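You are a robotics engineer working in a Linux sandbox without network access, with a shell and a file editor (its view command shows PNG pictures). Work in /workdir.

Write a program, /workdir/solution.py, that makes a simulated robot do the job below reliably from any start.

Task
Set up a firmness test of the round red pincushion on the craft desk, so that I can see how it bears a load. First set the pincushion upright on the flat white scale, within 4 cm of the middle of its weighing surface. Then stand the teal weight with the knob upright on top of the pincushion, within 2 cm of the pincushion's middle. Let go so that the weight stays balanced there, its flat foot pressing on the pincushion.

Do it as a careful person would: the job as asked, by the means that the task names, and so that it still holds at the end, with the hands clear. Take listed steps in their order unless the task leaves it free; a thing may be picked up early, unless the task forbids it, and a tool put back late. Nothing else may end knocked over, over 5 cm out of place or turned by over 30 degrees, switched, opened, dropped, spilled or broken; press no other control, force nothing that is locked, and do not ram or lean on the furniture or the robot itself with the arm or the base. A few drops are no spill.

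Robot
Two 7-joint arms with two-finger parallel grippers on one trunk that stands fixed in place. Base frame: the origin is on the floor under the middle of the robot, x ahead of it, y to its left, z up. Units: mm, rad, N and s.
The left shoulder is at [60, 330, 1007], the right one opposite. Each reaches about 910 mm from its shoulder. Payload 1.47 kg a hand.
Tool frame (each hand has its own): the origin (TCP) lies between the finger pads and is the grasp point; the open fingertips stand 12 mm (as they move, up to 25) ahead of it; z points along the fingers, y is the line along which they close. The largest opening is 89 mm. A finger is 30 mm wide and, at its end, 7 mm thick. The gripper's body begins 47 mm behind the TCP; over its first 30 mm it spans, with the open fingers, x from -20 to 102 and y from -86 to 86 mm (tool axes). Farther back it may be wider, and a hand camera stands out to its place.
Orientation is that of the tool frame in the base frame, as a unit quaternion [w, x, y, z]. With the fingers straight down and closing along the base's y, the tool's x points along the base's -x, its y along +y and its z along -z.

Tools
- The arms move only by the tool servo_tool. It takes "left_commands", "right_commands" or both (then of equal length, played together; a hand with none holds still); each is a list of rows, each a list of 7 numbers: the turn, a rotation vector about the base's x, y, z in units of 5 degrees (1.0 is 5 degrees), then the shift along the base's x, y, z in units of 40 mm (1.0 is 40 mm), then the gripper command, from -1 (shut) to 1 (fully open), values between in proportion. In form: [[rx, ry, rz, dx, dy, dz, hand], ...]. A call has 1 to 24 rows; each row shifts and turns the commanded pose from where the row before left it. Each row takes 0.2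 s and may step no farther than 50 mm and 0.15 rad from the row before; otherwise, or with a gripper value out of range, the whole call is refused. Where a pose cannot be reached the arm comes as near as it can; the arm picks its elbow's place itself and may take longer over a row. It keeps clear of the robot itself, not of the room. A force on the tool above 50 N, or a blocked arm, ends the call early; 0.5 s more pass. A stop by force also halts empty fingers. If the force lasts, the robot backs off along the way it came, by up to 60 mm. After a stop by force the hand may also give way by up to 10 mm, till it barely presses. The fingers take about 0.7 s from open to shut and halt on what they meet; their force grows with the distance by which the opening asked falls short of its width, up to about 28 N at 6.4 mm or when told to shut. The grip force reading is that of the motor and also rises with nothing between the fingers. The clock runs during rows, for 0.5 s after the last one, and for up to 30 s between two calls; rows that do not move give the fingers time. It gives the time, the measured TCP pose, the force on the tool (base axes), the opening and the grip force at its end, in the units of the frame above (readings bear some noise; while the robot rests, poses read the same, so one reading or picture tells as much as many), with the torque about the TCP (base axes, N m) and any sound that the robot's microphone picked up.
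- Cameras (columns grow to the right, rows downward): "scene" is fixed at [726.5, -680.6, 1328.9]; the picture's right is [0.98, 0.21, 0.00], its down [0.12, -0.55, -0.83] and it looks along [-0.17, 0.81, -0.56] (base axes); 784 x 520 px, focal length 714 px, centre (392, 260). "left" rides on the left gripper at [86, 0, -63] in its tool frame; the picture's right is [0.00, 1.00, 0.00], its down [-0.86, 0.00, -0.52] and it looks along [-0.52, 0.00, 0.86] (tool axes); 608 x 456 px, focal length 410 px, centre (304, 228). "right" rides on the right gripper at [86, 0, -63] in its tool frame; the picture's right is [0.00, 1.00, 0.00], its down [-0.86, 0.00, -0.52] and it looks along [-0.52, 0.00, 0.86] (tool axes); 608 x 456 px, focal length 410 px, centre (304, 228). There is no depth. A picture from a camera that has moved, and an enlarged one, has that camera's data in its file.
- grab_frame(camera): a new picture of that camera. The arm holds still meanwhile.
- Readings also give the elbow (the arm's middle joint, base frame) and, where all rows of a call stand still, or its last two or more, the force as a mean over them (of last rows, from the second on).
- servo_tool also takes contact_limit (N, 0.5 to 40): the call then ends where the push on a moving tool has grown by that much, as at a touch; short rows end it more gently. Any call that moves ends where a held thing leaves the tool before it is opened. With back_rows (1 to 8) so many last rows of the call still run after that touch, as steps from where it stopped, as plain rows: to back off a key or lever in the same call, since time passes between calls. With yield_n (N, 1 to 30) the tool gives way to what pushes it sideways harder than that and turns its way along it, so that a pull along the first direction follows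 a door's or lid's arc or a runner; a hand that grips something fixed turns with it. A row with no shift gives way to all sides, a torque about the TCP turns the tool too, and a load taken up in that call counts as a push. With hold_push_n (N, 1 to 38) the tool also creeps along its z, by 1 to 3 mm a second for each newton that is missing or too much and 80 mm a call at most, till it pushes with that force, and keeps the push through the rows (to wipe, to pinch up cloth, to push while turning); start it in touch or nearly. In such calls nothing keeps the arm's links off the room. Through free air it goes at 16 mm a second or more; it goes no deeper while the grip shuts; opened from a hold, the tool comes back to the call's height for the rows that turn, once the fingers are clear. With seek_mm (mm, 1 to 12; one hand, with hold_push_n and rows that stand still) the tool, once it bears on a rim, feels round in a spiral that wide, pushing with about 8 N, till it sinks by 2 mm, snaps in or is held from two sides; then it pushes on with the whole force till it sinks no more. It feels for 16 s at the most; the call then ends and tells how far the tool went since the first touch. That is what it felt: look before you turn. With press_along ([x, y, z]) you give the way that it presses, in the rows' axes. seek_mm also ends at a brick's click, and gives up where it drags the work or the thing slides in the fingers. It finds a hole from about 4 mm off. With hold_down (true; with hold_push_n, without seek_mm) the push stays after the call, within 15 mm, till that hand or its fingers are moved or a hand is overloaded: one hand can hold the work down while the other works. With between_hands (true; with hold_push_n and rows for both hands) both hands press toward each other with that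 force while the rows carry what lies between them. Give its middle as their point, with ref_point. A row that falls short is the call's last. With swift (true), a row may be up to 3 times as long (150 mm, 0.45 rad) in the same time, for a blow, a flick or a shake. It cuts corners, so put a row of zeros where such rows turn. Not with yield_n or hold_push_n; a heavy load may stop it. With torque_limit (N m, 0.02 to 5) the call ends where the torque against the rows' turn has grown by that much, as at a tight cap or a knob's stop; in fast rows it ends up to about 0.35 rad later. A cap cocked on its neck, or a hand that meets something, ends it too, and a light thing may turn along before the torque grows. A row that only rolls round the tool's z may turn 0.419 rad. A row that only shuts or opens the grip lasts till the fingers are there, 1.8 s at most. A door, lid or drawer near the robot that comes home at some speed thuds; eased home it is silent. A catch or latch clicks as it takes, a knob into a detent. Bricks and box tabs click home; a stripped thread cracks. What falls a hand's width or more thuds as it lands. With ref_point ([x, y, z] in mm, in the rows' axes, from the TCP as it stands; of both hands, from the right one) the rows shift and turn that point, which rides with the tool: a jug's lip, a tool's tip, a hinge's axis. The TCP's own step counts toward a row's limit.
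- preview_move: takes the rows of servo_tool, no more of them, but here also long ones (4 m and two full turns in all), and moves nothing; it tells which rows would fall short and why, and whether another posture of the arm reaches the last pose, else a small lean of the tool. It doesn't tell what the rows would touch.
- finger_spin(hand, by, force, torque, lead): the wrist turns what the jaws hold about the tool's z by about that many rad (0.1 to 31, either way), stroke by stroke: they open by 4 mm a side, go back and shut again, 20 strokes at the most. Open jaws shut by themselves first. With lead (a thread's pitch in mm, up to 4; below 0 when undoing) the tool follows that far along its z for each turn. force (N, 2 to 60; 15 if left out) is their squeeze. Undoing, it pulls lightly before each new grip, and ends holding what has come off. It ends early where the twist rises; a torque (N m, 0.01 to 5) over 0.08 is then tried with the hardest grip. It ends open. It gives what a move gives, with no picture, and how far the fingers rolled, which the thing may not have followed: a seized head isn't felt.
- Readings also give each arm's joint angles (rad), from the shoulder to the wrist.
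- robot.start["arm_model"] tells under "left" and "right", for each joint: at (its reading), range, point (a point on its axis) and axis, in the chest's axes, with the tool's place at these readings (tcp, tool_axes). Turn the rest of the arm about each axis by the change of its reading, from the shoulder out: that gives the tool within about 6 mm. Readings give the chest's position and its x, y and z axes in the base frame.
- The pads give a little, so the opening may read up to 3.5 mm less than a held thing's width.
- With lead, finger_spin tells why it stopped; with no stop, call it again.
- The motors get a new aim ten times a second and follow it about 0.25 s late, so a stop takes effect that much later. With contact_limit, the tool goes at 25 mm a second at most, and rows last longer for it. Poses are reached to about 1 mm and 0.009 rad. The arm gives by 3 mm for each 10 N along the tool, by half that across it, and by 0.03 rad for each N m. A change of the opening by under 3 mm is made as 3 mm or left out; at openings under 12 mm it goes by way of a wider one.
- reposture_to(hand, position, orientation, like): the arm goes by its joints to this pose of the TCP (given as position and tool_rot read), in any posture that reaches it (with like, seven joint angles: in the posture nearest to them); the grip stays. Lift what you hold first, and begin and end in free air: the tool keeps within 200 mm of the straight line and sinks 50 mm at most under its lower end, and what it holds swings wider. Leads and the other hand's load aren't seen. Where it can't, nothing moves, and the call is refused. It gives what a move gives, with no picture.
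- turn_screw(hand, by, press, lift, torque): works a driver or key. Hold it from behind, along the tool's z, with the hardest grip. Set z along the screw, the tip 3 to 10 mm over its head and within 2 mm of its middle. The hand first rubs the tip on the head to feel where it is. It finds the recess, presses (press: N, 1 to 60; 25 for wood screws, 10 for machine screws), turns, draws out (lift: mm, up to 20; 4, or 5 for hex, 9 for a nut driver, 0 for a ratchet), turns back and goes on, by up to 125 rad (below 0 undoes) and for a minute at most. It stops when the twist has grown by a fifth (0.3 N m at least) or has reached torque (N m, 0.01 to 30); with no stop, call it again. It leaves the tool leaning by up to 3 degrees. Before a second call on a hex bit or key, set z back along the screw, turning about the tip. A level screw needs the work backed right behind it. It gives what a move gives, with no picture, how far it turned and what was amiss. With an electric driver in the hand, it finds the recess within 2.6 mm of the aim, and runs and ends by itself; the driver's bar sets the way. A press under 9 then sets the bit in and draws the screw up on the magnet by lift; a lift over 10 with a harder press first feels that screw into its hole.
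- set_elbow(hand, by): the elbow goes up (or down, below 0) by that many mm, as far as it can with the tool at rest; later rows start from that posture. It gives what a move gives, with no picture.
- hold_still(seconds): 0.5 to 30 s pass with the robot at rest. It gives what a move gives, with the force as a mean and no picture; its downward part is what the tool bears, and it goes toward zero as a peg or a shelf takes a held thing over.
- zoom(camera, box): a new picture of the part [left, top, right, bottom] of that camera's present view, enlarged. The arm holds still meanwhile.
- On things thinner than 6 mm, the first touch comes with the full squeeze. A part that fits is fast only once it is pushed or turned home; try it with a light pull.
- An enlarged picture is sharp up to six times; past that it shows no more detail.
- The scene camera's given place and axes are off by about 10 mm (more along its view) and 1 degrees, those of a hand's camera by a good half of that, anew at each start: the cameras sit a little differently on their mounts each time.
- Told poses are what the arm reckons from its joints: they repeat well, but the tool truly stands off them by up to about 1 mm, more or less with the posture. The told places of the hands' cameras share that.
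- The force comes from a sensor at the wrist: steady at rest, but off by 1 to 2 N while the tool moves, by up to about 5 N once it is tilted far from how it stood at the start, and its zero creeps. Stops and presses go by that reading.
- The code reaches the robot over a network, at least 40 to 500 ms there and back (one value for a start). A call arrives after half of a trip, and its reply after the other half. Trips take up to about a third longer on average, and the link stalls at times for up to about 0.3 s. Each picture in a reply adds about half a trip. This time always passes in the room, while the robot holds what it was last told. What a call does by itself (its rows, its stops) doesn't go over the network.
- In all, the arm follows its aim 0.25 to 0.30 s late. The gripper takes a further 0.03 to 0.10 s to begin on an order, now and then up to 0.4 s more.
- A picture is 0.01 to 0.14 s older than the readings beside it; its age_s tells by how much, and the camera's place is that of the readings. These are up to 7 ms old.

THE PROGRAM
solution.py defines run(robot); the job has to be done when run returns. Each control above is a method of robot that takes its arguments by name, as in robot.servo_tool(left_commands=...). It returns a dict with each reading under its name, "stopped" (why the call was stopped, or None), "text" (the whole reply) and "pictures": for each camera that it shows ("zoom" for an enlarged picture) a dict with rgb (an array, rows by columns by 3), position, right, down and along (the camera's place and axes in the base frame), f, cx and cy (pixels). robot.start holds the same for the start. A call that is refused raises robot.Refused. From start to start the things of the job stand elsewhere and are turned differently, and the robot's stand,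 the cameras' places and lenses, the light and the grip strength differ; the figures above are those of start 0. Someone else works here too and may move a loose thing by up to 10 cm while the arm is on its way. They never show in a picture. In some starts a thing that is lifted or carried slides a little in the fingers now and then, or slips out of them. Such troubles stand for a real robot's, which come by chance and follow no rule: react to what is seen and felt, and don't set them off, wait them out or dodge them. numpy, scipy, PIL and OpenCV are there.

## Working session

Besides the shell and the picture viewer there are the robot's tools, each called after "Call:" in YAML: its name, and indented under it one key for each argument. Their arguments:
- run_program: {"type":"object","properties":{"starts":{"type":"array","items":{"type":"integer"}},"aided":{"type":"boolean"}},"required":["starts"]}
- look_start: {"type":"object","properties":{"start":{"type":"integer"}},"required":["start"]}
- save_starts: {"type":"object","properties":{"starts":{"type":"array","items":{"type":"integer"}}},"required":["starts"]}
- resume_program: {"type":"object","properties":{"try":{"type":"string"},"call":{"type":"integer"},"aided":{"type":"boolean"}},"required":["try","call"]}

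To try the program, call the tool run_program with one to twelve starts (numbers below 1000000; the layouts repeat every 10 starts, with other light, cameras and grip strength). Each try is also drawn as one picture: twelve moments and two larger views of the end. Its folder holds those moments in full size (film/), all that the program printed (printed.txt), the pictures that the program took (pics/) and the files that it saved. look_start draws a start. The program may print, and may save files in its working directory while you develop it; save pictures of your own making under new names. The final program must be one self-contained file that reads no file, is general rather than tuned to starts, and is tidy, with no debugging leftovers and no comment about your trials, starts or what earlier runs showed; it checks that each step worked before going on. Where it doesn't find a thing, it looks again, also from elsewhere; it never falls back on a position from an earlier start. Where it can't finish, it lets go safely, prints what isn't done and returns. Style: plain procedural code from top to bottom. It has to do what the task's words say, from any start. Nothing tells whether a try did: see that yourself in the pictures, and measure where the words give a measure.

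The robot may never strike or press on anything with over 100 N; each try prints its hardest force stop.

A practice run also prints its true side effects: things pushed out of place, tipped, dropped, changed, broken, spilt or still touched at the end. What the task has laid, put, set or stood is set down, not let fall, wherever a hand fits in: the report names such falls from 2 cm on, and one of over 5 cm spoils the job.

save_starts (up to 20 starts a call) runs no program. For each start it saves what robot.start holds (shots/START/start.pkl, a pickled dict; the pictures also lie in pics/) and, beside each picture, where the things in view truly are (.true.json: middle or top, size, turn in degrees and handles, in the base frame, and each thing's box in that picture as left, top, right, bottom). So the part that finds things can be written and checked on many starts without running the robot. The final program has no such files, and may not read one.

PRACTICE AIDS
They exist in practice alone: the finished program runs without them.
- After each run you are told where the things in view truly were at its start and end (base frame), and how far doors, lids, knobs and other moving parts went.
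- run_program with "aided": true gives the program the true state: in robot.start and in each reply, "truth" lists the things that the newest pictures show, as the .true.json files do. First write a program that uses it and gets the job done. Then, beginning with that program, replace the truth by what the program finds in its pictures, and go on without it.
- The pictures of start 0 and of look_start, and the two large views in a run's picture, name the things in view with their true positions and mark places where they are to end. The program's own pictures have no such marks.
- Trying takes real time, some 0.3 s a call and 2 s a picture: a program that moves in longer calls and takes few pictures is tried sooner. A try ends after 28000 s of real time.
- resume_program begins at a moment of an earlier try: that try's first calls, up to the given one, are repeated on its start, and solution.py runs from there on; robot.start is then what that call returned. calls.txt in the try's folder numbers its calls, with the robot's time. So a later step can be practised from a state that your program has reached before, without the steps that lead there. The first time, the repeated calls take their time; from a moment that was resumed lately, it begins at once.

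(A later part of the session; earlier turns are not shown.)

```bash
cd /workdir && sed -n 761,1100p my/final.py; cat my/dbg.py; cat my/far.py; cat my/drop.py
```

```text
        poses = [grip_pose(job, hand, thing, thing.foot - back * outward, UP, rotation, PINCH_GRIP)
                 for back in range(PINCH_SHORT + SLIDE + 1)]
        for short in range(PINCH_SHORT + 1):
            way = list(takewhile(bool, poses[short:short + SLIDE + 1]))
            if len(way) > 20:
                plans.append(Record(hand=hand, grip=PINCH_GRIP, pick=way[0], place=way[-1], merit=-short))
    return ranked(plans)


def goal_of(job, thing):
    return pan_middle(job) if thing is job.cushion else job.cushion.foot + UP * job.cushion.height


def free_spots(job, thing):
    """Bare places on the desk near the thing's way to the scale, those in easy reach first."""
    ticks = np.arange(-400, 401, 20)
    spots = (thing.foot * FLAT + UP * job.desk) + np.stack(np.meshgrid(ticks, ticks, 0), axis=-1).reshape(-1, 3)
    astray = span(spots[:, None] - np.linspace(thing.foot, pan_middle(job), 12)).min(axis=1)
    room = np.min([gap for gap, _ in obstacles(job, spots, thing)], axis=0) - thing.radius
    spans = [span(spots - hand.shoulder) for hand in job.hands]
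    stretch = np.min(spans, axis=0) - 660 if toppled(thing) else np.max(spans, axis=0) - 780
    cost = np.maximum(stretch, 0) + astray / 3 + span(spots - thing.foot) / 5 - np.minimum(room, 60)
    spots = spots[[i for i in np.argsort(cost) if astray[i] < 260 and room[i] > 25]]
    return spots[bare_desk(job, spots, 70)][:45:3]


def plans_to_spot(job, thing):
    """The ways to a free spot from which a hand can take the thing on to the scale, or right it."""
    spots = free_spots(job, thing)
    if toppled(thing):
        tries = (planner(job, thing, spot) for planner in (plans_to_right, plans_to_fetch) for spot in spots)
    else:
        onward = pan_middle(job) + UP * (0 if thing is job.cushion else job.cushion.height)
        tries = (plans_between(job, thing, thing.foot, thing.axis, spot) for spot in spots
                 if plans_between(job, thing, spot, UP, onward))
    return next(filter(None, tries), [])


def first_feasible(job, plans):
    """The first of the plans whose poses the arm's own preview passes."""
    for plan in plans[:8]:
        hand, pick, place = plan.hand, plan.pick, plan.place
        make_way(job, hand)
        poses = [(pick.position - 130 * pick.rotation[:, 2], pick.rotation), (pick.position, pick.rotation),
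                 (place.position + UP * CARRY_GAP, place.rotation), (place.position, place.rotation)]
        preview = job.robot.preview_move(**commands(job, hand, waypoints(job, hand, poses, 300, 0.8), OPEN))
        if f"{hand.name} hand would fall short" not in preview:
            return plan
    return None


def route(job, hand, thing, start, end):
    """Corners of a way from start to end that leads round the other things where the desk has room."""
    length, along = span(end - start), heading(bearing(end - start))
    across, corners = np.cross(UP, along), []
    for other in job.things:
        if other is thing or other.foot is None:
            continue
        gap, offset = thing.radius + other.radius + 45, (other.foot - start) @ across
        if 30 < (other.foot - start) @ along < length - 70 and abs(offset) < gap:
            sides = other.foot * FLAT + np.outer([-1, 1] if offset > 0 else [1, -1], gap * across)
            farthest = max(span(start - hand.shoulder), span(end - hand.shoulder))
            corners += list(sides[bare_desk(job, sides, 55) & (span(sides - hand.shoulder) < farthest)][:1])
    return np.array([start, *sorted(corners, key=lambda corner: corner @ along), end]) * FLAT


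# ---------------------------------------------------------------- handling

def pick_up(job, thing, plan):
    """Come up to the thing, look once more, and grip it. True if it is in the hand."""
    hand, rotation, planned, grip = plan.hand, plan.pick.rotation, thing.foot, plan.grip
    if not (travel(job, hand, plan.pick.position - 130 * rotation[:, 2], rotation)
            and move(job, hand, [(plan.pick.position - 55 * rotation[:, 2], rotation)], grip.opening, step=20)):
        return False
    view = look(job, hand.name)
    notice(job, view, busy=thing)
    shift = relocate(job, thing, view, 4)
    if shift is None or shift > 12:
        print(f"The {thing.name} is no longer where it was; looking again.")
        return False
    position = plan.pick.position + thing.foot - planned
    if not move(job, hand, [(position, rotation)], grip.opening, step=8, contact_limit=5):
        return False
    set_fingers(job, hand, grip.closing)
    plan.origin = Record(position=position, rotation=rotation)
    plan.load = (body(thing, thing.foot, thing.axis) - position) @ rotation
    return grip is PINCH_GRIP or holding(job, hand, grip)


def low_way(job, thing, plan, target, short=0.0):
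    """Poses that take the thing low over the desk to above the target, or to this much short of it."""
    hand, grip = plan.hand, plan.grip
    start, rotation = tool_pose(job, hand)
    corners = route(job, hand, thing, start, target.position)
    marks = np.r_[0, np.cumsum(span(np.diff(corners, axis=0)))] + 1e-3 * np.arange(len(corners))
    end = max(marks[-1] - short, 0)
    first, last = wrist_angles(hand, start, rotation), wrist_angles(hand, target.position, target.rotation)
    shape = np.vstack([plan.load, hand_points(grip.held[1])])
    places, rotations, heights = [], [], []
    for mark in np.linspace(0, end, int(max(end / 18, np.abs(last - first).sum() / 0.12)) + 2):
        places.append(np.array([np.interp(mark, marks, corners[:, i]) for i in range(3)]))
        rotations.append(tool_axes(*(first + (last - first) * mark / marks[-1])))
        points = places[-1] + shape @ rotations[-1].T
        tops = [np.where(gap < 12, top, job.desk) for gap, top in obstacles(job, points, thing)]
        heights.append((np.max(tops, axis=0) - points[:, 2]).max() + CARRY_GAP)
    return [(place + UP * max(heights[max(i - 1, 0):i + 2]), rotations[i]) for i, place in enumerate(places)]


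def carry(job, plan, poses):
    """True if the hand has gone through the poses and still holds the thing."""
    return move(job, plan.hand, poses, plan.grip.closing, step=20) and holding(job, plan.hand, plan.grip)


def hangs_low(job, plan):
    """Feel toward the desk: a thing that meets it early has slid down in the fingers."""
    position, rotation = tool_pose(job, plan.hand)
    move(job, plan.hand, [(position - 0.6 * CARRY_GAP * UP, rotation)], plan.grip.closing, step=3, contact_limit=3)
    return bool(job.readings["stopped"])


def set_down(job, plan, position, rotation):
    """Lower the thing until it touches; an early touch has to be felt twice. True if it rests there."""
    for _ in range(2):
        move(job, plan.hand, [(position - 12 * UP, rotation)], plan.grip.closing, step=3, contact_limit=3)
        if not job.readings["stopped"] or not holding(job, plan.hand, plan.grip):
            return False
        if tool_pose(job, plan.hand)[0][2] < position[2] + 5:
            break
    return True


def take_to(job, thing, plan, target):
    """Carry the thing to the target and set it down. True if it rests there."""
    way = low_way(job, thing, plan, target)
    return carry(job, plan, way) and set_down(job, plan, target.position, target.rotation)


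def deliver(job, thing, plan):
    """Carry the thing to its place, look at that on the way, and set it down. True if it rests there."""
    hand, place = plan.hand, plan.place
    if plan.grip is PINCH_GRIP:
        move(job, hand, [(place.position + 2 * UP, place.rotation)], plan.grip.closing, step=6, contact_limit=8)
        return True
    way = low_way(job, thing, plan, place)
    level = list(takewhile(lambda pose: pose[0][2] < way[0][0][2] + 8, way))
    if thing is job.cushion and 2 < len(level) < len(way):
        if not carry(job, plan, level):
            return False
        if hangs_low(job, plan):
            print("The pincushion has slid in the fingers and might catch on an edge; gripping it anew.")
            return set_down(job, plan, level[-1][0] - CARRY_GAP * UP, level[-1][1])
    if plan.final:
        if not carry(job, plan, low_way(job, thing, plan, place, short=78)):
            return False
        view = look(job, hand.name)
        if scale_gone(job.scale, view):
            return False
        if thing is job.weight:
            relocate(job, job.cushion, view, 0.5)
        place = place_pose(job, hand, thing, plan.pick, goal_of(job, thing), plan.tilt)
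    return place is not None and take_to(job, thing, plan, place)


def carry_out(job, thing, plan):
    """One try at the plan. It ends with the hand empty and clear, however it went."""
    hand, grip = plan.hand, plan.grip
    job.busy = (thing, plan)
    if pick_up(job, thing, plan):
        if not deliver(job, thing, plan):
            if holding(job, hand, grip):
                print(f"The {thing.name} could not be set down there; putting it back.")
                take_to(job, thing, plan, plan.origin)
            else:
                print(f"The {thing.name} slipped out of the hand; looking for it.")
        position, rotation = tool_pose(job, hand)
        thing.foot, thing.axis = position + rotation @ grip.pad - UP * grip.height, UP
    let_go(job, hand, grip.opening)
    job.busy = None
    for one in job.things:
        one.measured = False


def bring(job, thing, aside=False):
    """One try at taking the thing to its goal, or else to a free spot. False if there is no way."""
    plan = None
    if not aside and not toppled(thing):
        plan = first_feasible(job, plans_between(job, thing, thing.foot, thing.axis, goal_of(job, thing)))
    if plan:
        plan.final = True
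    plan = plan or first_feasible(job, plans_to_spot(job, thing))
    if not plan and thing is job.cushion and not aside:
        plan = first_feasible(job, plans_to_slide(job, thing))
    if plan:
        carry_out(job, thing, plan)
    return plan is not None


# ---------------------------------------------------------------- the job

def stands_at(thing, goal, tolerance):
    return span(thing.foot - goal) < tolerance and abs(thing.foot[2] - goal[2]) < 10 and lean(thing.axis) < UPRIGHT


def work(job):
    """Take the next open step until none is left. Gives what kept the job from being done, or None."""
    cushion, weight = job.cushion, job.weight
    for _ in range(ROUNDS):
        if not find(job, cushion):
            return "the pincushion was not found"
        if not find_scale(job):
            return "the scale was not found"
        job.cushion_set = stands_at(cushion, pan_middle(job), PAN_TOLERANCE)
        if job.cushion_set:
            if not find(job, weight):
                return "the teal weight was not found"
            if stands_at(weight, goal_of(job, weight), STACK_TOLERANCE):
                return None
            if not (bring(job, weight) or (span(weight.foot - cushion.foot) < NEARBY and bring(job, cushion, True))):
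                return "no hand can take the teal weight to the pincushion"
            continue
        near = weight.foot is not None and min(span(weight.foot - cushion.foot),
                                               span(weight.foot - pan_middle(job))) < NEARBY
        near = near and find(job, weight)
        in_way = near and (span(weight.foot - cushion.foot) < 45 or span(weight.foot - pan_middle(job)) < 80)
        if not ((not in_way and bring(job, cushion)) or (near and bring(job, weight, True))):
            return "no hand can take the pincushion to the scale"
    return "too many tries went wrong"


def make_hand(start, name, side):
    model, picture = start["arm_model"][name], start["pictures"][name]
    tool = rotation_of(start[f"{name}_tool_rot"])
    camera = Record(position=tool.T @ np.subtract(picture["position"], start[f"{name}_position"]),
                    axes=tool.T @ picture_axes(picture), f=picture["f"],
                    centre=np.array([picture["cx"], picture["cy"]]))
    return Record(name=name, side=side, camera=camera, mount_error=np.zeros(6), support=14, parked=False,
                  home=np.array(start[f"{name}_position"]),
                  shoulder=np.add(start["chest position"], model["point"][1] @ np.array(start["chest axes"])),
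                  senses=np.sign([model["axis"][0][2], -np.dot(model["axis"][6], tool[:, 2])]))


def make_job(robot):
    cushion, weight, other = (Record(**kind, parts=[rings(profile) for profile in kind["profiles"]],
                                     foot=None, axis=UP, measured=False)
                              for kind in (CUSHION, WEIGHT, OTHER_WEIGHT))
    return Record(robot=robot, readings=robot.start, views=[], desk=None, scale=None, busy=None, cushion_set=False,
                  hands=[make_hand(robot.start, "left", 1), make_hand(robot.start, "right", -1)],
                  cushion=cushion, weight=weight, things=[cushion, weight, other])


def survey(job):
    """Rough places of the things from the pictures at the start."""
    views = {camera: make_view(job, camera, picture) for camera, picture in job.robot.start["pictures"].items()}
    for seen in sightings_of(job, job.cushion, views["scene"])[:1]:
        job.desk = seen.foot[2]
        job.cushion.foot, job.scale = seen.foot, match_scale(job, views["scene"])
        job.desk = None


def run(robot):
    job = make_job(robot)
    survey(job)
    try:
        for hand in job.hands:
            park(job, hand)
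        problem = work(job)
    except robot.Refused as refusal:
        problem = f"the robot refused a call ({refusal})"
        if job.busy:
            thing, plan = job.busy
            if holding(job, plan.hand, plan.grip):
                take_to(job, thing, plan, plan.origin)
            let_go(job, plan.hand, plan.grip.opening)
    for hand in job.hands:
        park(job, hand)
    if problem is None:
        print("Done: the pincushion stands on the scale, and the teal weight on the pincushion.")
    else:
        print("Not done:", "" if job.cushion_set else "the pincushion is not known to stand on the scale, and",
              f"the teal weight is not known to stand on the pincushion: {problem}.")


import pickle as _pk, time as _time
np.set_printoptions(precision=0, suppress=True, linewidth=170)
_T = []
def _trace(name, show):
    f = globals()[name]
    def g(*a, **k):
        r = f(*a, **k)
        t = show(r, *a, **k)
        if t: _T.append(f"[{a[0].readings['time_s']:.0f}s #{len(a[0].robot.log)-1}] {name} {t}")
        return r
    globals()[name] = g
_trace('locate_in_pair', lambda r, job, th, *a: f"{th.colour} {r} {th.foot} lean {np.degrees(lean(th.axis)):.0f} dir {np.degrees(bearing(th.axis)):.0f}")
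_trace('measure', lambda r, job, th, g: None if r else f"{th.colour} FAILED at {g}")
_trace('relocate', lambda r, job, th, *v: f"{th.colour} {r and round(r,1)} {th.foot}")
_trace('match_scale', lambda r, job, *a: f"{r.middle} {np.degrees(r.angle):.0f} in {r.inner:.2f} out {r.outer:.2f}")
_trace('first_feasible', lambda r, job, P: f"{len(P)} plans " + (f"#{[p is r for p in P].index(True)} {r.hand.name} tilt {np.degrees(wrist_angles(r.hand,r.pick.position,r.pick.rotation))}->{np.degrees(wrist_angles(r.hand,r.place.position,r.place.rotation))} left {np.degrees(lean(r.place.axis)):.0f} merit {r.pick.merit:.0f} {r.place.merit:.0f} to {r.place.position}" if r else 'none'))
_trace('move', lambda r, job, h, P, *a, **k: None if r or (k.get('step')==3 and job.readings['stopped']) else f"{h.name} {tool_pose(job,h)[0]-P[-1][0]} {str(job.readings['stopped'])[:60]}")
_trace('set_down', lambda r, job, p, P, R: f"{r} {np.round(tool_pose(job,p.hand)[0]-P,1).tolist()}")
_trace('hangs_low', lambda r, job, p: f"{r} {tool_pose(job,p.hand)[0]}")
_trace('pick_up', lambda r, job, th, p: f"{r} w {job.readings[p.hand.name+'_width']} f {job.readings[p.hand.name+'_grip_force']}")
_trace('route', lambda r, *a: f"{r[1:-1]}" if len(r) > 2 else None)
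_trace('swing', lambda r, job, h, p, R: f"{h.name} {r} {tool_pose(job,h)[0]-p} {np.round(job.readings[h.name+'_joint angles'],1).tolist()}")
_run = run
class _Log:
    def __init__(s, r): s.r = r; s.start = r.start; s.Refused = r.Refused; s.log = [('start', {}, r.start)]
    def __getattr__(s, n):
        def f(**k):
            try: o = getattr(s.r, n)(**k)
            except s.Refused as e: _T.append(f'REFUSED {n} {e}'); raise
            s.log.append((n, k, o)); return o
        return f
def run(robot):
    L = _Log(robot)
    try: _run(L)
    finally:
        _pk.dump(L.log, open('log.pkl', 'wb')); open('trace.txt', 'w').write('\n'.join(_T) + '\n')


_work = work
def work(job):
    """dev: push the cushion out to a given distance first"""
    c = job.cushion
    assert find(job, c) and find_scale(job)
    D = FAR[int(abs(job.robot.start['left_position'][0]) * 10) % len(FAR)]
    hand = nearest_hand(job, c.foot); out = heading(bearing(c.foot - hand.shoulder))
    rot = tool_axes(bearing(out), np.radians(58))
    p = c.foot + UP * 30 - rot @ [15, 0, 24.5] - 36 * out
    travel(job, hand, p - 130 * rot[:, 2], rot)
    move(job, hand, [(p - 55 * rot[:, 2], rot)], 30, step=20)
    s = relocate(job, c, look(job, hand.name), 4)
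    if s is None or s > 12:
        let_go(job, hand, OPEN); c.measured = False
        return work(job)
    move(job, hand, [(p - 15 * out, rot), (p + (D - span(c.foot - hand.shoulder) - 3) * out, rot)], 30, step=8)
    c.foot = c.foot + (D - span(c.foot - hand.shoulder)) * out
    let_go(job, hand, 30); c.measured = False
    find(job, c); print('PUSHED to', D, span(c.foot - hand.shoulder))
    return _work(job)
FAR = [915, 922, 927, 931, 935, 938]


_deliver = deliver
_drops = []
def deliver(job, thing, plan):
    rng = np.random.default_rng(int(abs(job.robot.start['left_position'][0]) * 10) + len(_drops))
    if thing is job.weight and plan.final and len(_drops) < 3:
        short = rng.uniform(22, 52); _drops.append(short)
        if carry(job, thing, plan, plan.place, short=short):
            print(f'DROP {short:.0f}'); set_fingers(job, plan.hand, 40)
        return False
    return _deliver(job, thing, plan)
```

Call:
run_program:
  starts: [30,31,32,33,35,37,38,39]

```text
start 30: the program ran to its end; ended at 161 s after 100 calls; force stops 0; side effects: none; picture: runs/015_start30/film.png
truly, at the start (base frame, mm): pincushion middle [852.0, -33.0, 784.0], turned -71.0 degrees; yarn scale pan top [700.0, 115.0, 778.0], turned -180.0 degrees; pattern weight middle [618.0, -213.0, 779.0], turned 168.0 degrees; pattern weight middle [700.0, -237.0, 779.0], turned 0.0 degrees; yarn scale tare button middle [645.0, 219.0, 779.0], slid to -0.0 (shut 0.0, open 2.0)
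truly, at the end (base frame, mm): pincushion middle [702.0, 117.0, 802.0], turned -65.0 degrees; yarn scale pan top [700.0, 115.0, 778.0], turned 180.0 degrees; pattern weight middle [702.0, 116.0, 845.0], turned 151.0 degrees; yarn scale tare button middle [645.0, 219.0, 779.0], slid to -0.0 (shut 0.0, open 2.0)
truly, parts that move: yarn scale tare button slides from 0 (shut) to 2 (open) mm: -0 at the start, -0 to -0 on the way, -0 at the end
The pincushion is no longer where it was; looking again.
The teal weight slipped out of the hand; looking for it.
Done: the pincushion stands on the scale, and the teal weight on the pincushion.

start 31: the program ran to its end; ended at 172 s after 99 calls; force stops 0; side effects: none; picture: runs/015_start31/film.png
truly, at the start (base frame, mm): pincushion middle [867.0, -17.0, 784.0], turned 11.0 degrees; yarn scale pan top [700.0, 295.0, 778.0], turned -180.0 degrees; pattern weight middle [633.0, 153.0, 779.0], turned -106.0 degrees; pattern weight middle [700.0, -57.0, 779.0], turned 0.0 degrees
truly, at the end (base frame, mm): pincushion middle [702.0, 296.0, 802.0], turned 21.0 degrees; pattern weight middle [703.0, 297.0, 845.0], turned -90.0 degrees; yarn scale tare button middle [645.0, 399.0, 779.0], slid to -0.0 (shut 0.0, open 2.0)
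truly, parts that move: yarn scale tare button slides from 0 (shut) to 2 (open) mm: -0 at the start, -0 to -0 on the way, -0 at the end; pin tin lid turns from 0 (shut) to 105 (open) degrees: -0 at the start, -0 to -0 on the way, -0 at the end
The pincushion slipped out of the hand; looking for it.
The teal weight slipped out of the hand; looking for it.
Done: the pincushion stands on the scale, and the teal weight on the pincushion.

start 32: the program ran to its end; ended at 105 s after 78 calls; force stops 0; side effects: none; picture: runs/015_start32/film.png
truly, at the start (base frame, mm): pincushion middle [868.0, -145.0, 784.0], turned -10.0 degrees; yarn scale pan top [630.0, 132.0, 778.0], turned 180.0 degrees; pattern weight middle [601.0, -18.0, 779.0], turned -166.0 degrees; yarn scale tare button middle [575.0, 236.0, 779.0], slid to -0.0 (shut 0.0, open 2.0); pattern weight middle [630.0, -220.0, 779.0], turned 0.0 degrees; yarn scale middle [630.0, 150.0, 769.0], turned 180.0 degrees
truly, at the end (base frame, mm): pincushion middle [636.0, 134.0, 802.0], turned 13.0 degrees; pattern weight middle [636.0, 134.0, 845.0], turned -152.0 degrees; yarn scale tare button middle [575.0, 236.0, 779.0], slid to -0.0 (shut 0.0, open 2.0); pattern weight middle [630.0, -220.0, 779.0], turned 0.0 degrees; yarn scale middle [630.0, 150.0, 769.0], turned 180.0 degrees
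truly, parts that move: yarn scale tare button slides from 0 (shut) to 2 (open) mm: -0 at the start, -0 to -0 on the way, -0 at the end
The pincushion is no longer where it was; looking again.
Done: the pincushion stands on the scale, and the teal weight on the pincushion.

start 33: the program ran to its end; ended at 112 s after 78 calls; force stops 0; side effects: none; picture: runs/015_start33/film.png
truly, at the start (base frame, mm): pincushion middle [805.0, -59.0, 784.0], turned 144.0 degrees; yarn scale pan top [700.0, 136.0, 778.0], turned -180.0 degrees; pattern weight middle [678.0, -306.0, 779.0], turned 64.0 degrees; yarn scale tare button middle [645.0, 240.0, 779.0], slid to -0.0 (shut 0.0, open 2.0); yarn scale middle [700.0, 154.0, 769.0], turned -180.0 degrees; pattern weight middle [700.0, -216.0, 779.0], turned 0.0 degrees
truly, at the end (base frame, mm): pincushion middle [701.0, 137.0, 802.0], turned 160.0 degrees; pattern weight middle [703.0, 137.0, 845.0], turned 96.0 degrees; yarn scale tare button middle [645.0, 240.0, 779.0], slid to -0.0 (shut 0.0, open 2.0)
truly, parts that move: yarn scale tare button slides from 0 (shut) to 2 (open) mm: -0 at the start, -0 to -0 on the way, -0 at the end
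The teal weight is no longer where it was; looking again.
Done: the pincushion stands on the scale, and the teal weight on the pincushion.

start 35: the program ran to its end; ended at 112 s after 79 calls; force stops 0; side effects: none; picture: runs/015_start35/film.png
truly, at the start (base frame, mm): pincushion middle [805.0, -96.0, 784.0], turned 111.0 degrees; yarn scale pan top [844.0, 82.0, 778.0], turned -180.0 degrees; pattern weight middle [667.0, -269.0, 779.0], turned -148.0 degrees
truly, at the end (base frame, mm): pincushion middle [847.0, 87.0, 802.0], turned 117.0 degrees; pattern weight middle [847.0, 86.0, 845.0], turned -121.0 degrees
truly, parts that move: pin tin lid turns from 0 (shut) to 105 (open) degrees: -0 at the start, -0 to -0 on the way, -0 at the end; yarn scale tare button slides from 0 (shut) to 2 (open) mm: -0 at the start, -0 to -0 on the way, -0 at the end
The pincushion is no longer where it was; looking again.
Done: the pincushion stands on the scale, and the teal weight on the pincushion.

start 37: the program ran to its end; ended at 82 s after 60 calls; force stops 0; side effects: none; picture: runs/015_start37/film.png
truly, at the start (base frame, mm): pincushion middle [764.0, -108.0, 784.0], turned 48.0 degrees; yarn scale pan top [750.0, 54.0, 778.0], turned -180.0 degrees; pattern weight middle [667.0, -200.0, 779.0], turned 163.0 degrees; pattern weight middle [750.0, -298.0, 779.0], turned 0.0 degrees; yarn scale tare button middle [695.0, 158.0, 779.0], slid to -0.0 (shut 0.0, open 2.0)
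truly, at the end (base frame, mm): pincushion middle [752.0, 57.0, 802.0], turned 63.0 degrees; pattern weight middle [752.0, 56.0, 845.0], turned -177.0 degrees
truly, parts that move: yarn scale tare button slides from 0 (shut) to 2 (open) mm: -0 at the start, -0 to -0 on the way, -0 at the end
Done: the pincushion stands on the scale, and the teal weight on the pincushion.

start 38: the program ran to its end; ended at 88 s after 61 calls; force stops 0; side effects: none; picture: runs/015_start38/film.png
truly, at the start (base frame, mm): pincushion middle [813.0, 66.0, 784.0], turned 149.0 degrees; yarn scale pan top [700.0, 223.0, 778.0], turned -180.0 degrees; pattern weight middle [707.0, -44.0, 779.0], turned -92.0 degrees; yarn scale tare button middle [645.0, 327.0, 779.0], slid to -0.0 (shut 0.0, open 2.0); yarn scale middle [700.0, 241.0, 769.0], turned -180.0 degrees; pattern weight middle [700.0, -129.0, 779.0], turned 0.0 degrees
truly, at the end (base frame, mm): pincushion middle [702.0, 222.0, 802.0], turned 158.0 degrees; pattern weight middle [703.0, 221.0, 845.0], turned -75.0 degrees; yarn scale tare button middle [645.0, 327.0, 779.0], slid to -0.0 (shut 0.0, open 2.0)
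truly, parts that move: yarn scale tare button slides from 0 (shut) to 2 (open) mm: -0 at the start, -0 to -0 on the way, -0 at the end
Done: the pincushion stands on the scale, and the teal weight on the pincushion.

start 39: the program ran to its end; ended at 205 s after 147 calls; force stops 0; side effects: none; picture: runs/015_start39/film.png
truly, at the start (base frame, mm): pincushion middle [898.0, -147.0, 784.0], turned 146.0 degrees; yarn scale pan top [748.0, 82.0, 778.0], turned -180.0 degrees; pattern weight middle [732.0, -356.0, 779.0], turned 171.0 degrees; yarn scale tare button middle [693.0, 186.0, 779.0], slid to -0.0 (shut 0.0, open 2.0); pattern weight middle [748.0, -270.0, 779.0], turned 0.0 degrees; yarn scale middle [748.0, 100.0, 769.0], turned -180.0 degrees
truly, at the end (base frame, mm): pincushion middle [748.0, 83.0, 802.0], turned 165.0 degrees; yarn scale pan top [748.0, 82.0, 778.0], turned 180.0 degrees; pattern weight middle [748.0, 85.0, 845.0], turned 144.0 degrees
truly, parts that move: yarn scale tare button slides from 0 (shut) to 2 (open) mm: -0 at the start, -0 to -0 on the way, -0 at the end
The teal weight slipped out of the hand; looking for it.
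The teal weight slipped out of the hand; looking for it.
The teal weight slipped out of the hand; looking for it.
The teal weight slipped out of the hand; looking for it.
Done: the pincushion stands on the scale, and the teal weight on the pincushion.
```

```bash
cd /workdir && cat runs/015_start39/trace.txt | cut -c1-200; echo; cat runs/015_start31/trace.txt | cut -c1-200; grep -h hangs_low runs/015_*/trace.txt
```

```text
[0s #0] match_scale [740.  80. 790.] -90 in 0.93 out 0.86
[5s #1] swing left True [-0. -0.  0.] [0.2, -0.6, 0.0, 2.2, 0.0, 1.5, 0.3]
[9s #2] swing right True [ 0. -0.  0.] [0.3, -0.6, 0.0, 2.2, 0.0, 1.5, 0.3]
[12s #4] swing right True [0. 1. 1.] [-0.0, 0.7, 0.2, 1.4, -0.0, 0.4, -0.1]
[16s #8] swing right True [0. 0. 0.] [0.5, 0.7, -0.2, 1.4, -0.0, 0.3, 0.2]
[16s #9] locate_in_pair red True [ 898. -146.  759.] lean 0 dir 0
[20s #11] swing right True [-0. -0. -0.] [0.5, 0.5, 0.0, 1.3, -0.0, 0.8, 0.0]
[20s #12] match_scale [745. 100. 777.] -90 in 0.92 out 0.88
[20s #13] first_feasible 5 plans #0 right tilt [12. 55.  0.]->[31. 55.  0.] left 0 merit 67 75 to [745.  82. 811.]
[25s #15] swing right True [-0.  0. -0.] [0.1, 0.8, 0.3, 1.7, 0.6, -0.4, -0.7]
[26s #17] relocate red 1.2 [ 898. -145.  759.]
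[32s #19] pick_up True w 58.1 f 9.8
[36s #21] hangs_low False [849. -74. 804.]
[43s #25] set_down True [-0.2, 0.7, 0.6]
[50s #29] swing right True [-0. -1. -1.] [0.4, 0.6, 0.0, 1.4, 0.1, 0.6, -0.2]
[52s #31] swing right True [-0.  1. -0.] [0.8, 0.6, -0.1, 1.4, -0.1, 0.6, 0.2]
[52s #32] locate_in_pair red True [747.  85. 774.] lean 0 dir 0
[53s #33] swing right True [-0.  0. -1.] [0.6, 0.5, 0.0, 1.4, 0.0, 0.7, 0.0]
[53s #34] match_scale [745. 100. 777.] 90 in 0.77 out 0.89
[58s #36] swing right True [ 0. -1.  1.] [-0.2, 0.4, 0.1, 1.7, 0.0, 0.7, -0.2]
[61s #40] swing right True [ 0. -0. -0.] [0.3, 0.4, -0.1, 1.7, -0.0, 0.7, 0.2]
[61s #41] locate_in_pair teal True [ 731. -355.  759.] lean 0 dir 0
[61s #41] locate_in_pair yellow True [ 747. -269.  760.] lean 0 dir 0
[61s #42] first_feasible 8 plans #0 right tilt [-2. 30.  0.]->[31. 30.  0.] left 0 merit 75 75 to [745.  83. 871.]
[64s #44] swing right True [ 0.  0. -0.] [-0.2, 0.2, 0.2, 2.1, -0.1, 0.3, 0.1]
[65s #46] relocate teal 0.7 [ 732. -355.  760.]
[70s #48] pick_up True w 19.6 f 28.0
[70s #48] route [[ 651. -265.    0.]]
[70s #48] route [[ 651. -265.    0.]]
[72s #49] move right [ -36. -317.  -29.] stopped in row 5 (right hand): the held thing left the tool;
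[79s #53] swing right True [ 1. -1.  0.] [0.3, 0.6, 0.1, 1.4, -0.0, 0.5, -0.1]
[81s #55] swing right True [-0. -0. -0.] [0.7, 0.6, -0.0, 1.4, -0.1, 0.6, 0.3]
[81s #56] locate_in_pair red True [747.  84. 776.] lean 0 dir 0
[83s #57] swing right True [ 0. -0.  0.] [0.6, 0.5, -0.0, 1.4, 0.0, 0.7, -0.0]
[83s #58] match_scale [745. 100. 777.] 90 in 0.77 out 0.88
[86s #59] swing right True [ 1.  1. -0.] [-0.2, 0.3, 0.0, 1.8, 0.0, 0.7, -0.2]
[90s #62] swing right True [-0.  1. -0.] [0.3, 0.4, -0.1, 1.7, -0.1, 0.7, 0.2]
[90s #63] locate_in_pair teal True [ 729. -349.  760.] lean 0 dir 0
[90s #63] locate_in_pair yellow True [ 747. -268.  761.] lean 0 dir 0
[90s #64] first_feasible 8 plans #0 right tilt [-2. 30. -0.]->[31. 30.  0.] left 0 merit 75 75 to [745.  83. 873.]
[92s #66] swing right True [1. 0. 0.] [0.2, 0.2, -0.2, 2.1, 0.1, 0.3, -0.1]
[94s #68] relocate teal 0.6 [ 729. -349.  760.]
[98s #70] pick_up True w 19.6 f 28.0
[98s #70] route [[ 651. -264.    0.]]
[98s #70] route [[ 651. -264.    0.]]
[102s #71] move right [ -44. -163.  -30.] stopped in row 14 (right hand): the held thing left the tool
[108s #75] swing right True [-0.  0. -1.] [0.3, 0.6, 0.1, 1.4, -0.0, 0.6, -0.1]
[110s #77] swing right True [ 0.  0. -0.] [0.8, 0.6, -0.1, 1.4, -0.0, 0.6, 0.2]
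[110s #78] locate_in_pair red True [747.  85. 774.] lean 0 dir 0
[111s #79] swing right True [0. 0. 0.] [0.6, 0.5, -0.0, 1.4, 0.0, 0.7, -0.0]
[111s #80] match_scale [750.  95. 777.] 90 in 0.77 out 0.90
[113s #81] swing right True [-0. -1.  0.] [0.1, 0.3, 0.1, 1.8, 0.0, 0.7, -0.2]
[114s #83] swing right True [-0.  0.  0.] [0.4, 0.3, -0.0, 1.9, -0.1, 0.7, 0.3]
[114s #84] locate_in_pair teal True [ 667. -208.  756.] lean 0 dir 0
[114s #84] locate_in_pair yellow True [ 747. -270.  756.] lean 0 dir 0
[114s #85] first_feasible 16 plans #0 right tilt [11. 30. -0.]->[31. 30.  0.] left 0 merit 75 75 to [744.  84. 870.]
[119s #87] swing right True [-1. -2.  1.] [0.3, 0.1, -0.1, 2.3, 0.0, 0.2, -0.0]
[120s #89] relocate teal 3.7 [ 668. -207.  760.]
[125s #91] pick_up True w 18.9 f 28.1
[127s #92] move right [ -28. -103.  -28.] stopped in row 8 (right hand): the held thing left the tool;
[134s #96] swing right True [ 0. -0.  0.] [0.3, 0.6, 0.1, 1.4, 0.0, 0.5, -0.1]
[135s #98] swing right True [ 0. -1. -0.] [0.7, 0.6, -0.0, 1.4, -0.2, 0.6, 0.3]
[135s #99] locate_in_pair red True [747.  85. 774.] lean 0 dir 0
[137s #100] swing right True [-0. -1.  0.] [0.5, 0.5, 0.0, 1.4, -0.0, 0.6, 0.0]
[137s #101] match_scale [745. 100. 777.] 90 in 0.77 out 0.88
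[139s #102] swing right True [ 0. -1.  0.] [0.2, 0.4, 0.0, 1.7, 0.1, 0.7, -0.2]
[142s #105] swing right True [0. 0. 0.] [0.5, 0.3, -0.1, 1.8, -0.1, 0.7, 0.2]
[142s #106] locate_in_pair teal True [ 684. -145.  758.] lean 0 dir 0
[145s #107] swing right True [ 0.  0. -0.] [0.3, -0.6, 0.0, 2.2, 0.0, 1.5, 0.3]
[145s #108] first_feasible 17 plans #0 left tilt [-37.  30.  -0.]->[-20.  30.   0.] left 0 merit 75 75 to [744.  86. 870.]
[150s #110] swing left True [-0. -1. -0.] [0.6, 0.6, 0.0, 1.6, -0.0, 0.4, 0.0]
[151s #112] relocate teal 1.7 [ 684. -146.  760.]
[156s #114] pick_up True w 18.5 f 28.1
[158s #115] move left [-2. -8. -0.] stopped in row 11 (left hand): the held thing left the tool;
[164s #119] swing left True [0. 1. 1.] [0.1, 0.5, 0.1, 1.5, 0.0, 0.7, -0.1]
[166s #121] swing left True [-0. -0. -0.] [0.6, 0.5, -0.0, 1.5, -0.1, 0.7, 0.2]
[166s #122] locate_in_pair red True [748.  83. 772.] lean 0 dir 0
[166s #122] locate_in_pair teal True [714. -37. 760.] lean 14 dir -33
[168s #123] swing left True [ 0. -1.  0.] [0.3, 0.4, -0.0, 1.4, 0.0, 0.9, -0.0]
[168s #124] match_scale [745. 100. 777.] 90 in 0.77 out 0.83
[172s #125] swing left True [ 1. -0.  0.] [0.2, -0.6, 0.0, 2.2, 0.0, 1.5, 0.3]
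[172s #126] first_feasible 16 plans #0 right tilt [46. 28. 16.]->[31. 30.  0.] left 0 merit 71 75 to [745.  82. 869.]
[177s #128] swing right True [1. 0. 2.] [-0.2, 0.7, 0.5, 1.5, 0.3, 0.9, -0.9]
[179s #130] relocate teal 3.1 [713. -35. 759.]
[184s #132] pick_up True w 18.5 f 27.9
[187s #135] relocate red 3.1 [746.  86. 773.]
[192s #137] set_down True [0.2, -0.3, 2.2]
[199s #141] swing right True [ 0. -0.  0.] [0.4, 0.6, 0.1, 1.4, 0.1, 0.6, -0.2]
[200s #143] swing right True [ 1. -0.  1.] [0.7, 0.6, -0.1, 1.4, -0.1, 0.6, 0.3]
[200s #144] locate_in_pair red True [749.  84. 769.] lean 0 dir 0
[200s #144] locate_in_pair teal True [749.  86. 818.] lean 0 dir 0
[203s #145] swing right True [-1.  0. -1.] [0.5, 0.5, 0.0, 1.4, -0.0, 0.7, 0.0]
[203s #146] match_scale [750. 100. 777.] 90 in 0.77 out 0.88
[205s #147] swing right True [ 0. -0. -0.] [0.3, -0.6, -0.0, 2.2, -0.0, 1.5, 0.3]

[0s #0] match_scale [685. 305. 778.] -90 in 0.97 out 0.83
[5s #1] swing left True [-1. -0.  0.] [0.2, -0.6, 0.0, 2.2, 0.0, 1.5, 0.3]
[9s #2] swing right True [ 0. -0. -0.] [0.2, -0.6, 0.0, 2.2, 0.0, 1.5, 0.3]
[13s #4] swing right True [ 0. -1.  1.] [0.2, 0.7, 0.1, 1.4, 0.0, 0.4, -0.2]
[20s #8] swing right True [-1.  1. -1.] [0.6, 0.7, -0.1, 1.4, -0.1, 0.3, 0.3]
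[20s #9] locate_in_pair red True [867. -17. 758.] lean 0 dir 0
[24s #11] swing right True [-1. -0. -1.] [0.3, -0.6, 0.0, 2.2, 0.0, 1.5, 0.3]
[26s #12] swing left True [ 0. -0. -0.] [0.0, 0.2, 0.0, 1.7, -0.0, 0.9, 0.0]
[26s #13] match_scale [700. 315. 776.] -90 in 0.91 out 0.95
[26s #14] first_feasible 2 plans #0 left tilt [-23.  55.   0.]->[-3. 55. -0.] left 0 merit 47 75 to [700. 297. 810.]
[33s #17] swing left True [-0.  0. -1.] [0.3, 0.9, 0.3, 1.6, 0.6, -0.3, -0.7]
[35s #19] relocate red 1.7 [868. -17. 758.]
[41s #21] pick_up True w 58.3 f 9.7
[52s #26] swing left True [ 0. -0. -0.] [0.1, 0.5, 0.1, 1.5, 0.0, 0.7, -0.1]
[56s #29] swing left True [-1. -0.  1.] [0.5, 0.6, -0.1, 1.4, -0.0, 0.6, 0.2]
[56s #30] locate_in_pair red True [823. 130. 758.] lean 0 dir 0
[60s #32] swing left True [ 0. -2.  0.] [0.0, 0.2, -0.0, 1.7, 0.0, 0.9, 0.0]
[60s #33] match_scale [700. 315. 776.] 90 in 0.92 out 0.94
[60s #34] first_feasible 9 plans #0 left tilt [-15.  30.   0.]->[-3. 30. -0.] left 0 merit 75 75 to [700. 297. 810.]
[66s #36] swing left True [-1. -1. -0.] [0.3, 0.6, 0.0, 1.6, -0.0, 0.4, 0.0]
[68s #38] relocate red 0.7 [823. 130. 759.]
[75s #40] pick_up True w 58.8 f 8.9
[84s #45] set_down True [0.4, -0.5, 3.3]
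[92s #49] swing left True [ 1.  0. -0.] [-0.1, 0.3, 0.1, 1.8, 0.0, 0.7, -0.2]
[94s #51] swing left True [-0.  0.  0.] [0.3, 0.3, -0.1, 1.8, -0.1, 0.7, 0.2]
[94s #52] locate_in_pair red True [700. 296. 776.] lean 0 dir 0
[97s #53] swing left True [ 1. -1. -1.] [0.0, 0.2, -0.0, 1.7, -0.0, 0.9, 0.0]
[97s #54] match_scale [700. 315. 776.] 90 in 0.76 out 0.92
[101s #56] swing left True [-1. -1.  1.] [0.2, 0.2, -0.1, 2.0, 0.1, 0.7, -0.2]
[107s #60] swing left True [ 0. -0. -0.] [0.5, 0.2, 0.0, 1.9, -0.1, 0.7, 0.3]
[107s #61] locate_in_pair teal True [632. 154. 759.] lean 0 dir 0
[107s #62] first_feasible 13 plans #0 left tilt [-17.  30.  -0.]->[-3. 30. -0.] left 0 merit 75 75 to [697. 296. 872.]
[111s #64] swing left True [-0.  0.  1.] [0.4, 0.0, -0.1, 2.4, -0.0, 0.2, 0.0]
[113s #66] relocate teal 0.9 [632. 153. 759.]
[120s #68] pick_up True w 19.9 f 22.0
[121s #69] move left [-20. -43.  -1.] stopped in row 5 (left hand): the held thing left the tool; 
[129s #73] swing left True [ 0. -0.  0.] [-0.1, 0.3, 0.1, 1.8, 0.1, 0.7, -0.2]
[131s #75] swing left True [ 0. -0.  0.] [0.3, 0.3, -0.1, 1.8, -0.1, 0.7, 0.2]
[131s #76] locate_in_pair red True [700. 296. 776.] lean 0 dir 0
[131s #76] locate_in_pair teal True [630. 154. 763.] lean 0 dir 0
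[134s #77] swing left True [0. 0. 0.] [0.0, 0.2, 0.0, 1.7, 0.0, 0.9, -0.0]
[134s #78] match_scale [700. 315. 776.] 90 in 0.75 out 0.94
[134s #79] first_feasible 13 plans #0 left tilt [-17.  30.  -0.]->[-3. 30.  0.] left 0 merit 75 75 to [697. 296. 872.]
[138s #81] swing left True [ 1. -0.  0.] [0.2, 0.0, 0.1, 2.4, 0.0, 0.2, -0.0]
[140s #83] relocate teal 3.7 [631. 153. 759.]
[146s #85] pick_up True w 19.9 f 21.3
[149s #87] relocate red 1.3 [701. 297. 775.]
[155s #89] set_down True [-0.2, 0.2, 0.4]
[162s #93] swing left True [-0. -0. -0.] [-0.1, 0.3, 0.0, 1.8, 0.1, 0.7, -0.2]
[164s #95] swing left True [ 0.  0. -0.] [0.3, 0.3, -0.1, 1.8, -0.1, 0.7, 0.2]
[164s #96] locate_in_pair red True [700. 296. 777.] lean 0 dir 0
[164s #96] locate_in_pair teal True [701. 297. 825.] lean 0 dir 0
[168s #97] swing left True [-0. -1. -1.] [0.0, 0.2, -0.0, 1.7, 0.0, 0.9, -0.0]
[168s #98] match_scale [700. 315. 776.] 90 in 0.76 out 0.92
[171s #99] swing left True [ 0.  0. -0.] [0.2, -0.6, 0.0, 2.2, 0.0, 1.5, 0.3]
[65s #39] hangs_low False [838.  41. 804.]
[52s #39] hangs_low False [748.  -8. 805.]
[35s #22] hangs_low False [780. -12. 804.]
[36s #21] hangs_low False [849. -74. 804.]
```

View /workdir/runs/015_start39/film.png

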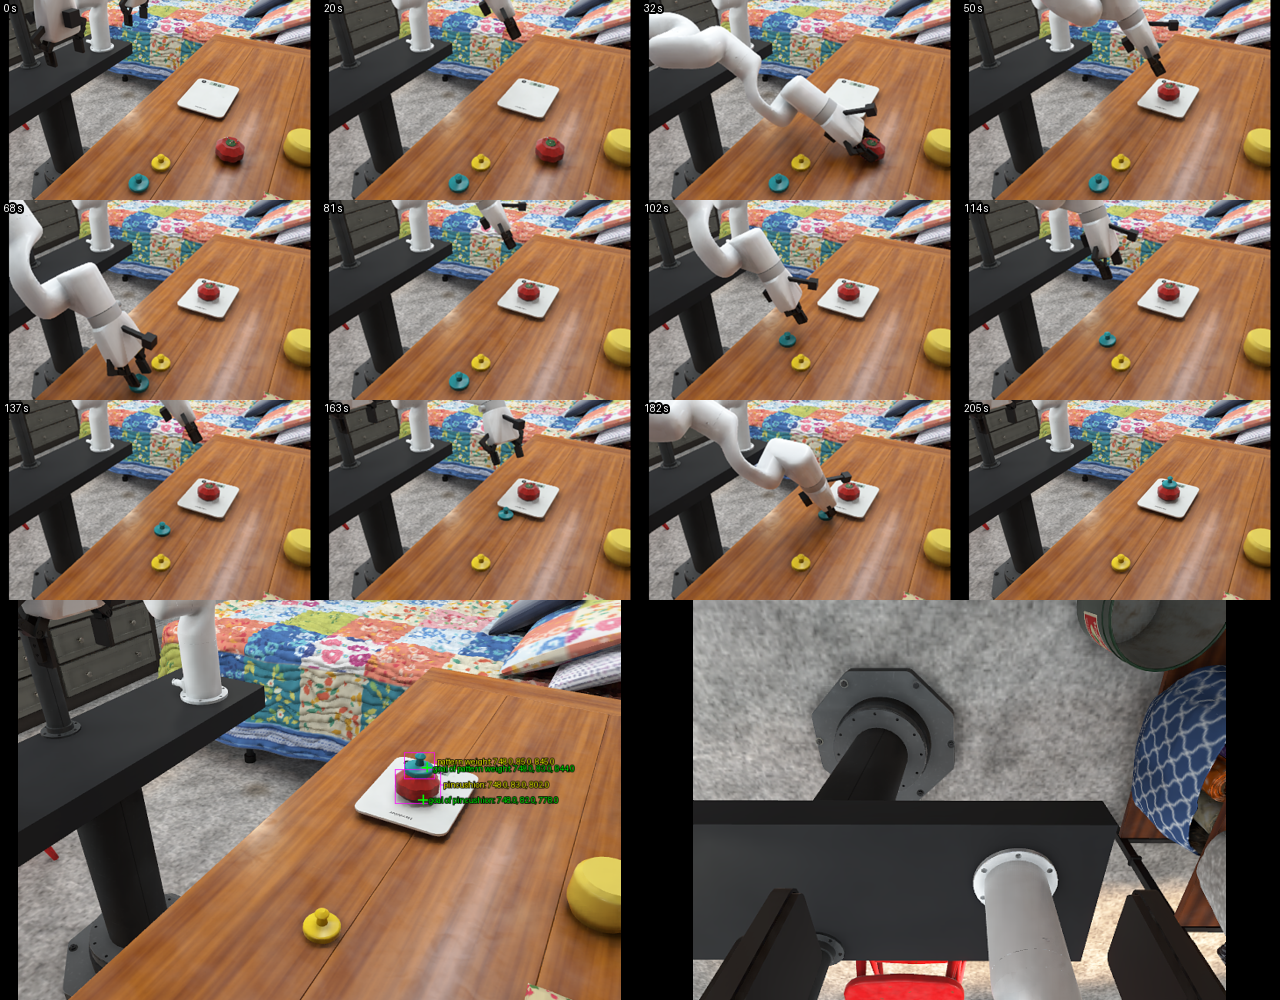

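```bash
cd /workdir && for d in runs/*/; do if [ -f $d/trace.txt ]; then n=$(grep -c "slipped" $d/printed.txt); echo "$d slips=$n $(grep -h 'pick_up True' $d/trace.txt | sed 's/.*True w/w/' | tr '\n' '|')"; fi; done; cat runs/015_start39/calls.txt | sed -n 48,52p | cut -c1-300
```

```text
runs/006_start0/ slips=2 w 58.3 f 13.2|w 57.6 f 11.6|w 19.4 f 28.1|w 18.7 f 27.9|w 18.4 f 28.5|
runs/007_start4/ slips=0 w 58.5 f 9.7|w 19.5 f 21.5|
runs/007_start6/ slips=0 w 58.0 f 10.1|w 58.8 f 10.2|w 20.1 f 20.9|
runs/008_start20/ slips=0 w 59.7 f 12.4|w 18.6 f 23.5|
runs/008_start21/ slips=0 w 60.1 f 10.9|w 20.1 f 27.7|
runs/008_start22/ slips=0 w 58.7 f 9.8|w 19.9 f 28.1|
runs/008_start23/ slips=0 w 58.8 f 12.2|w 18.9 f 22.9|
runs/008_start24/ slips=0 w 58.3 f 9.9|w 19.6 f 27.8|w 19.6 f 28.1|
runs/008_start25/ slips=0 w 59.2 f 8.6|w 19.1 f 22.9|
runs/008_start26/ slips=2 w 59.1 f 11.5|w 59.1 f 11.7|w 20.1 f 27.7|w 20.1 f 28.0|w 20.1 f 27.4|
runs/008_start27/ slips=0 w 59.2 f 12.8|w 18.7 f 23.7|
runs/008_start28/ slips=0 w 58.8 f 12.6|w 18.5 f 27.7|
runs/008_start29/ slips=0 w 57.9 f 12.1|w 19.5 f 28.2|
runs/009_start2/ slips=0 
runs/009_start5/ slips=3 w 57.9 f 10.7|w 58.5 f 10.6|w 19.2 f 28.4|w 53.7 f 27.8|w 50.1 f 27.8|w 20.1 f 27.9|w 18.3 f 27.7|w 50.4 f 27.5|w 50.1 f 27.8|w 20.1 f 27.8|
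runs/009_start7/ slips=3 w 58.8 f 13.3|w 18.3 f 28.2|w 18.3 f 28.0|w 18.3 f 28.1|w 18.8 f 27.8|
runs/012_start0/ slips=0 w 54.4 f 10.9|w 58.7 f 12.9|w 19.4 f 28.4|
runs/012_start1/ slips=0 w 53.2 f 7.6|w 58.0 f 11.1|w 19.9 f 27.5|
runs/012_start10/ slips=1 w 54.7 f 9.0|w 58.1 f 8.1|w 19.8 f 23.4|w 18.6 f 23.2|
runs/012_start11/ slips=0 w 53.2 f 7.8|w 58.3 f 10.4|w 19.9 f 28.2|
runs/012_start19/ slips=0 w 52.9 f 4.4|w 58.4 f 10.0|w 19.6 f 23.8|
runs/012_start2/ slips=0 w 55.2 f 10.2|w 58.8 f 8.9|w 19.9 f 28.0|
runs/012_start6/ slips=0 w 58.5 f 10.5|w 58.0 f 8.4|w 20.1 f 21.1|
runs/012_start9/ slips=0 
runs/013_start1/ slips=0 w 54.0 f 8.8|w 58.0 f 11.4|w 19.9 f 28.4|
runs/013_start12/ slips=2 w 57.2 f 8.7|w 62.0 f 24.5|w 58.0 f 8.7|w 57.2 f 9.1|w 20.0 f 27.7|w 20.0 f 27.9|
runs/013_start16/ slips=3 w 53.6 f 6.3|w 58.0 f 8.7|w 58.8 f 8.4|w 20.0 f 21.1|w 20.0 f 21.0|w 20.0 f 20.7|w 19.5 f 21.0|
runs/013_start20/ slips=0 w 57.8 f 13.8|w 59.7 f 12.5|w 19.8 f 23.7|
runs/013_start21/ slips=1 w 55.5 f 10.9|w 59.5 f 11.5|w 59.5 f 11.8|w 20.1 f 27.8|
runs/013_start22/ slips=0 
runs/013_start29/ slips=0 
runs/013_start9/ slips=0 w 54.3 f 8.9|w 58.1 f 7.7|w 19.8 f 27.5|
runs/015_start30/ slips=1 w 59.7 f 9.8|w 19.6 f 20.4|w 19.2 f 20.8|
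runs/015_start31/ slips=2 w 58.3 f 9.7|w 58.8 f 8.9|w 19.9 f 22.0|w 19.9 f 21.3|
runs/015_start32/ slips=0 w 60.0 f 12.1|w 20.0 f 27.5|
runs/015_start33/ slips=0 w 58.9 f 11.7|w 19.2 f 22.6|
runs/015_start35/ slips=0 w 57.6 f 9.9|w 19.2 f 27.9|
runs/015_start37/ slips=0 w 58.4 f 11.2|w 18.8 f 28.6|
runs/015_start38/ slips=0 w 58.1 f 10.8|w 19.0 f 28.2|
runs/015_start39/ slips=4 w 58.1 f 9.8|w 19.6 f 28.0|w 19.6 f 28.0|w 18.9 f 28.1|w 18.5 f 28.1|w 18.5 f 27.9|
48 69.9 s servo_tool
49 71.6 s servo_tool
50 73.2 s servo_tool
51 74.8 s servo_tool
52 76.5 s servo_tool
```

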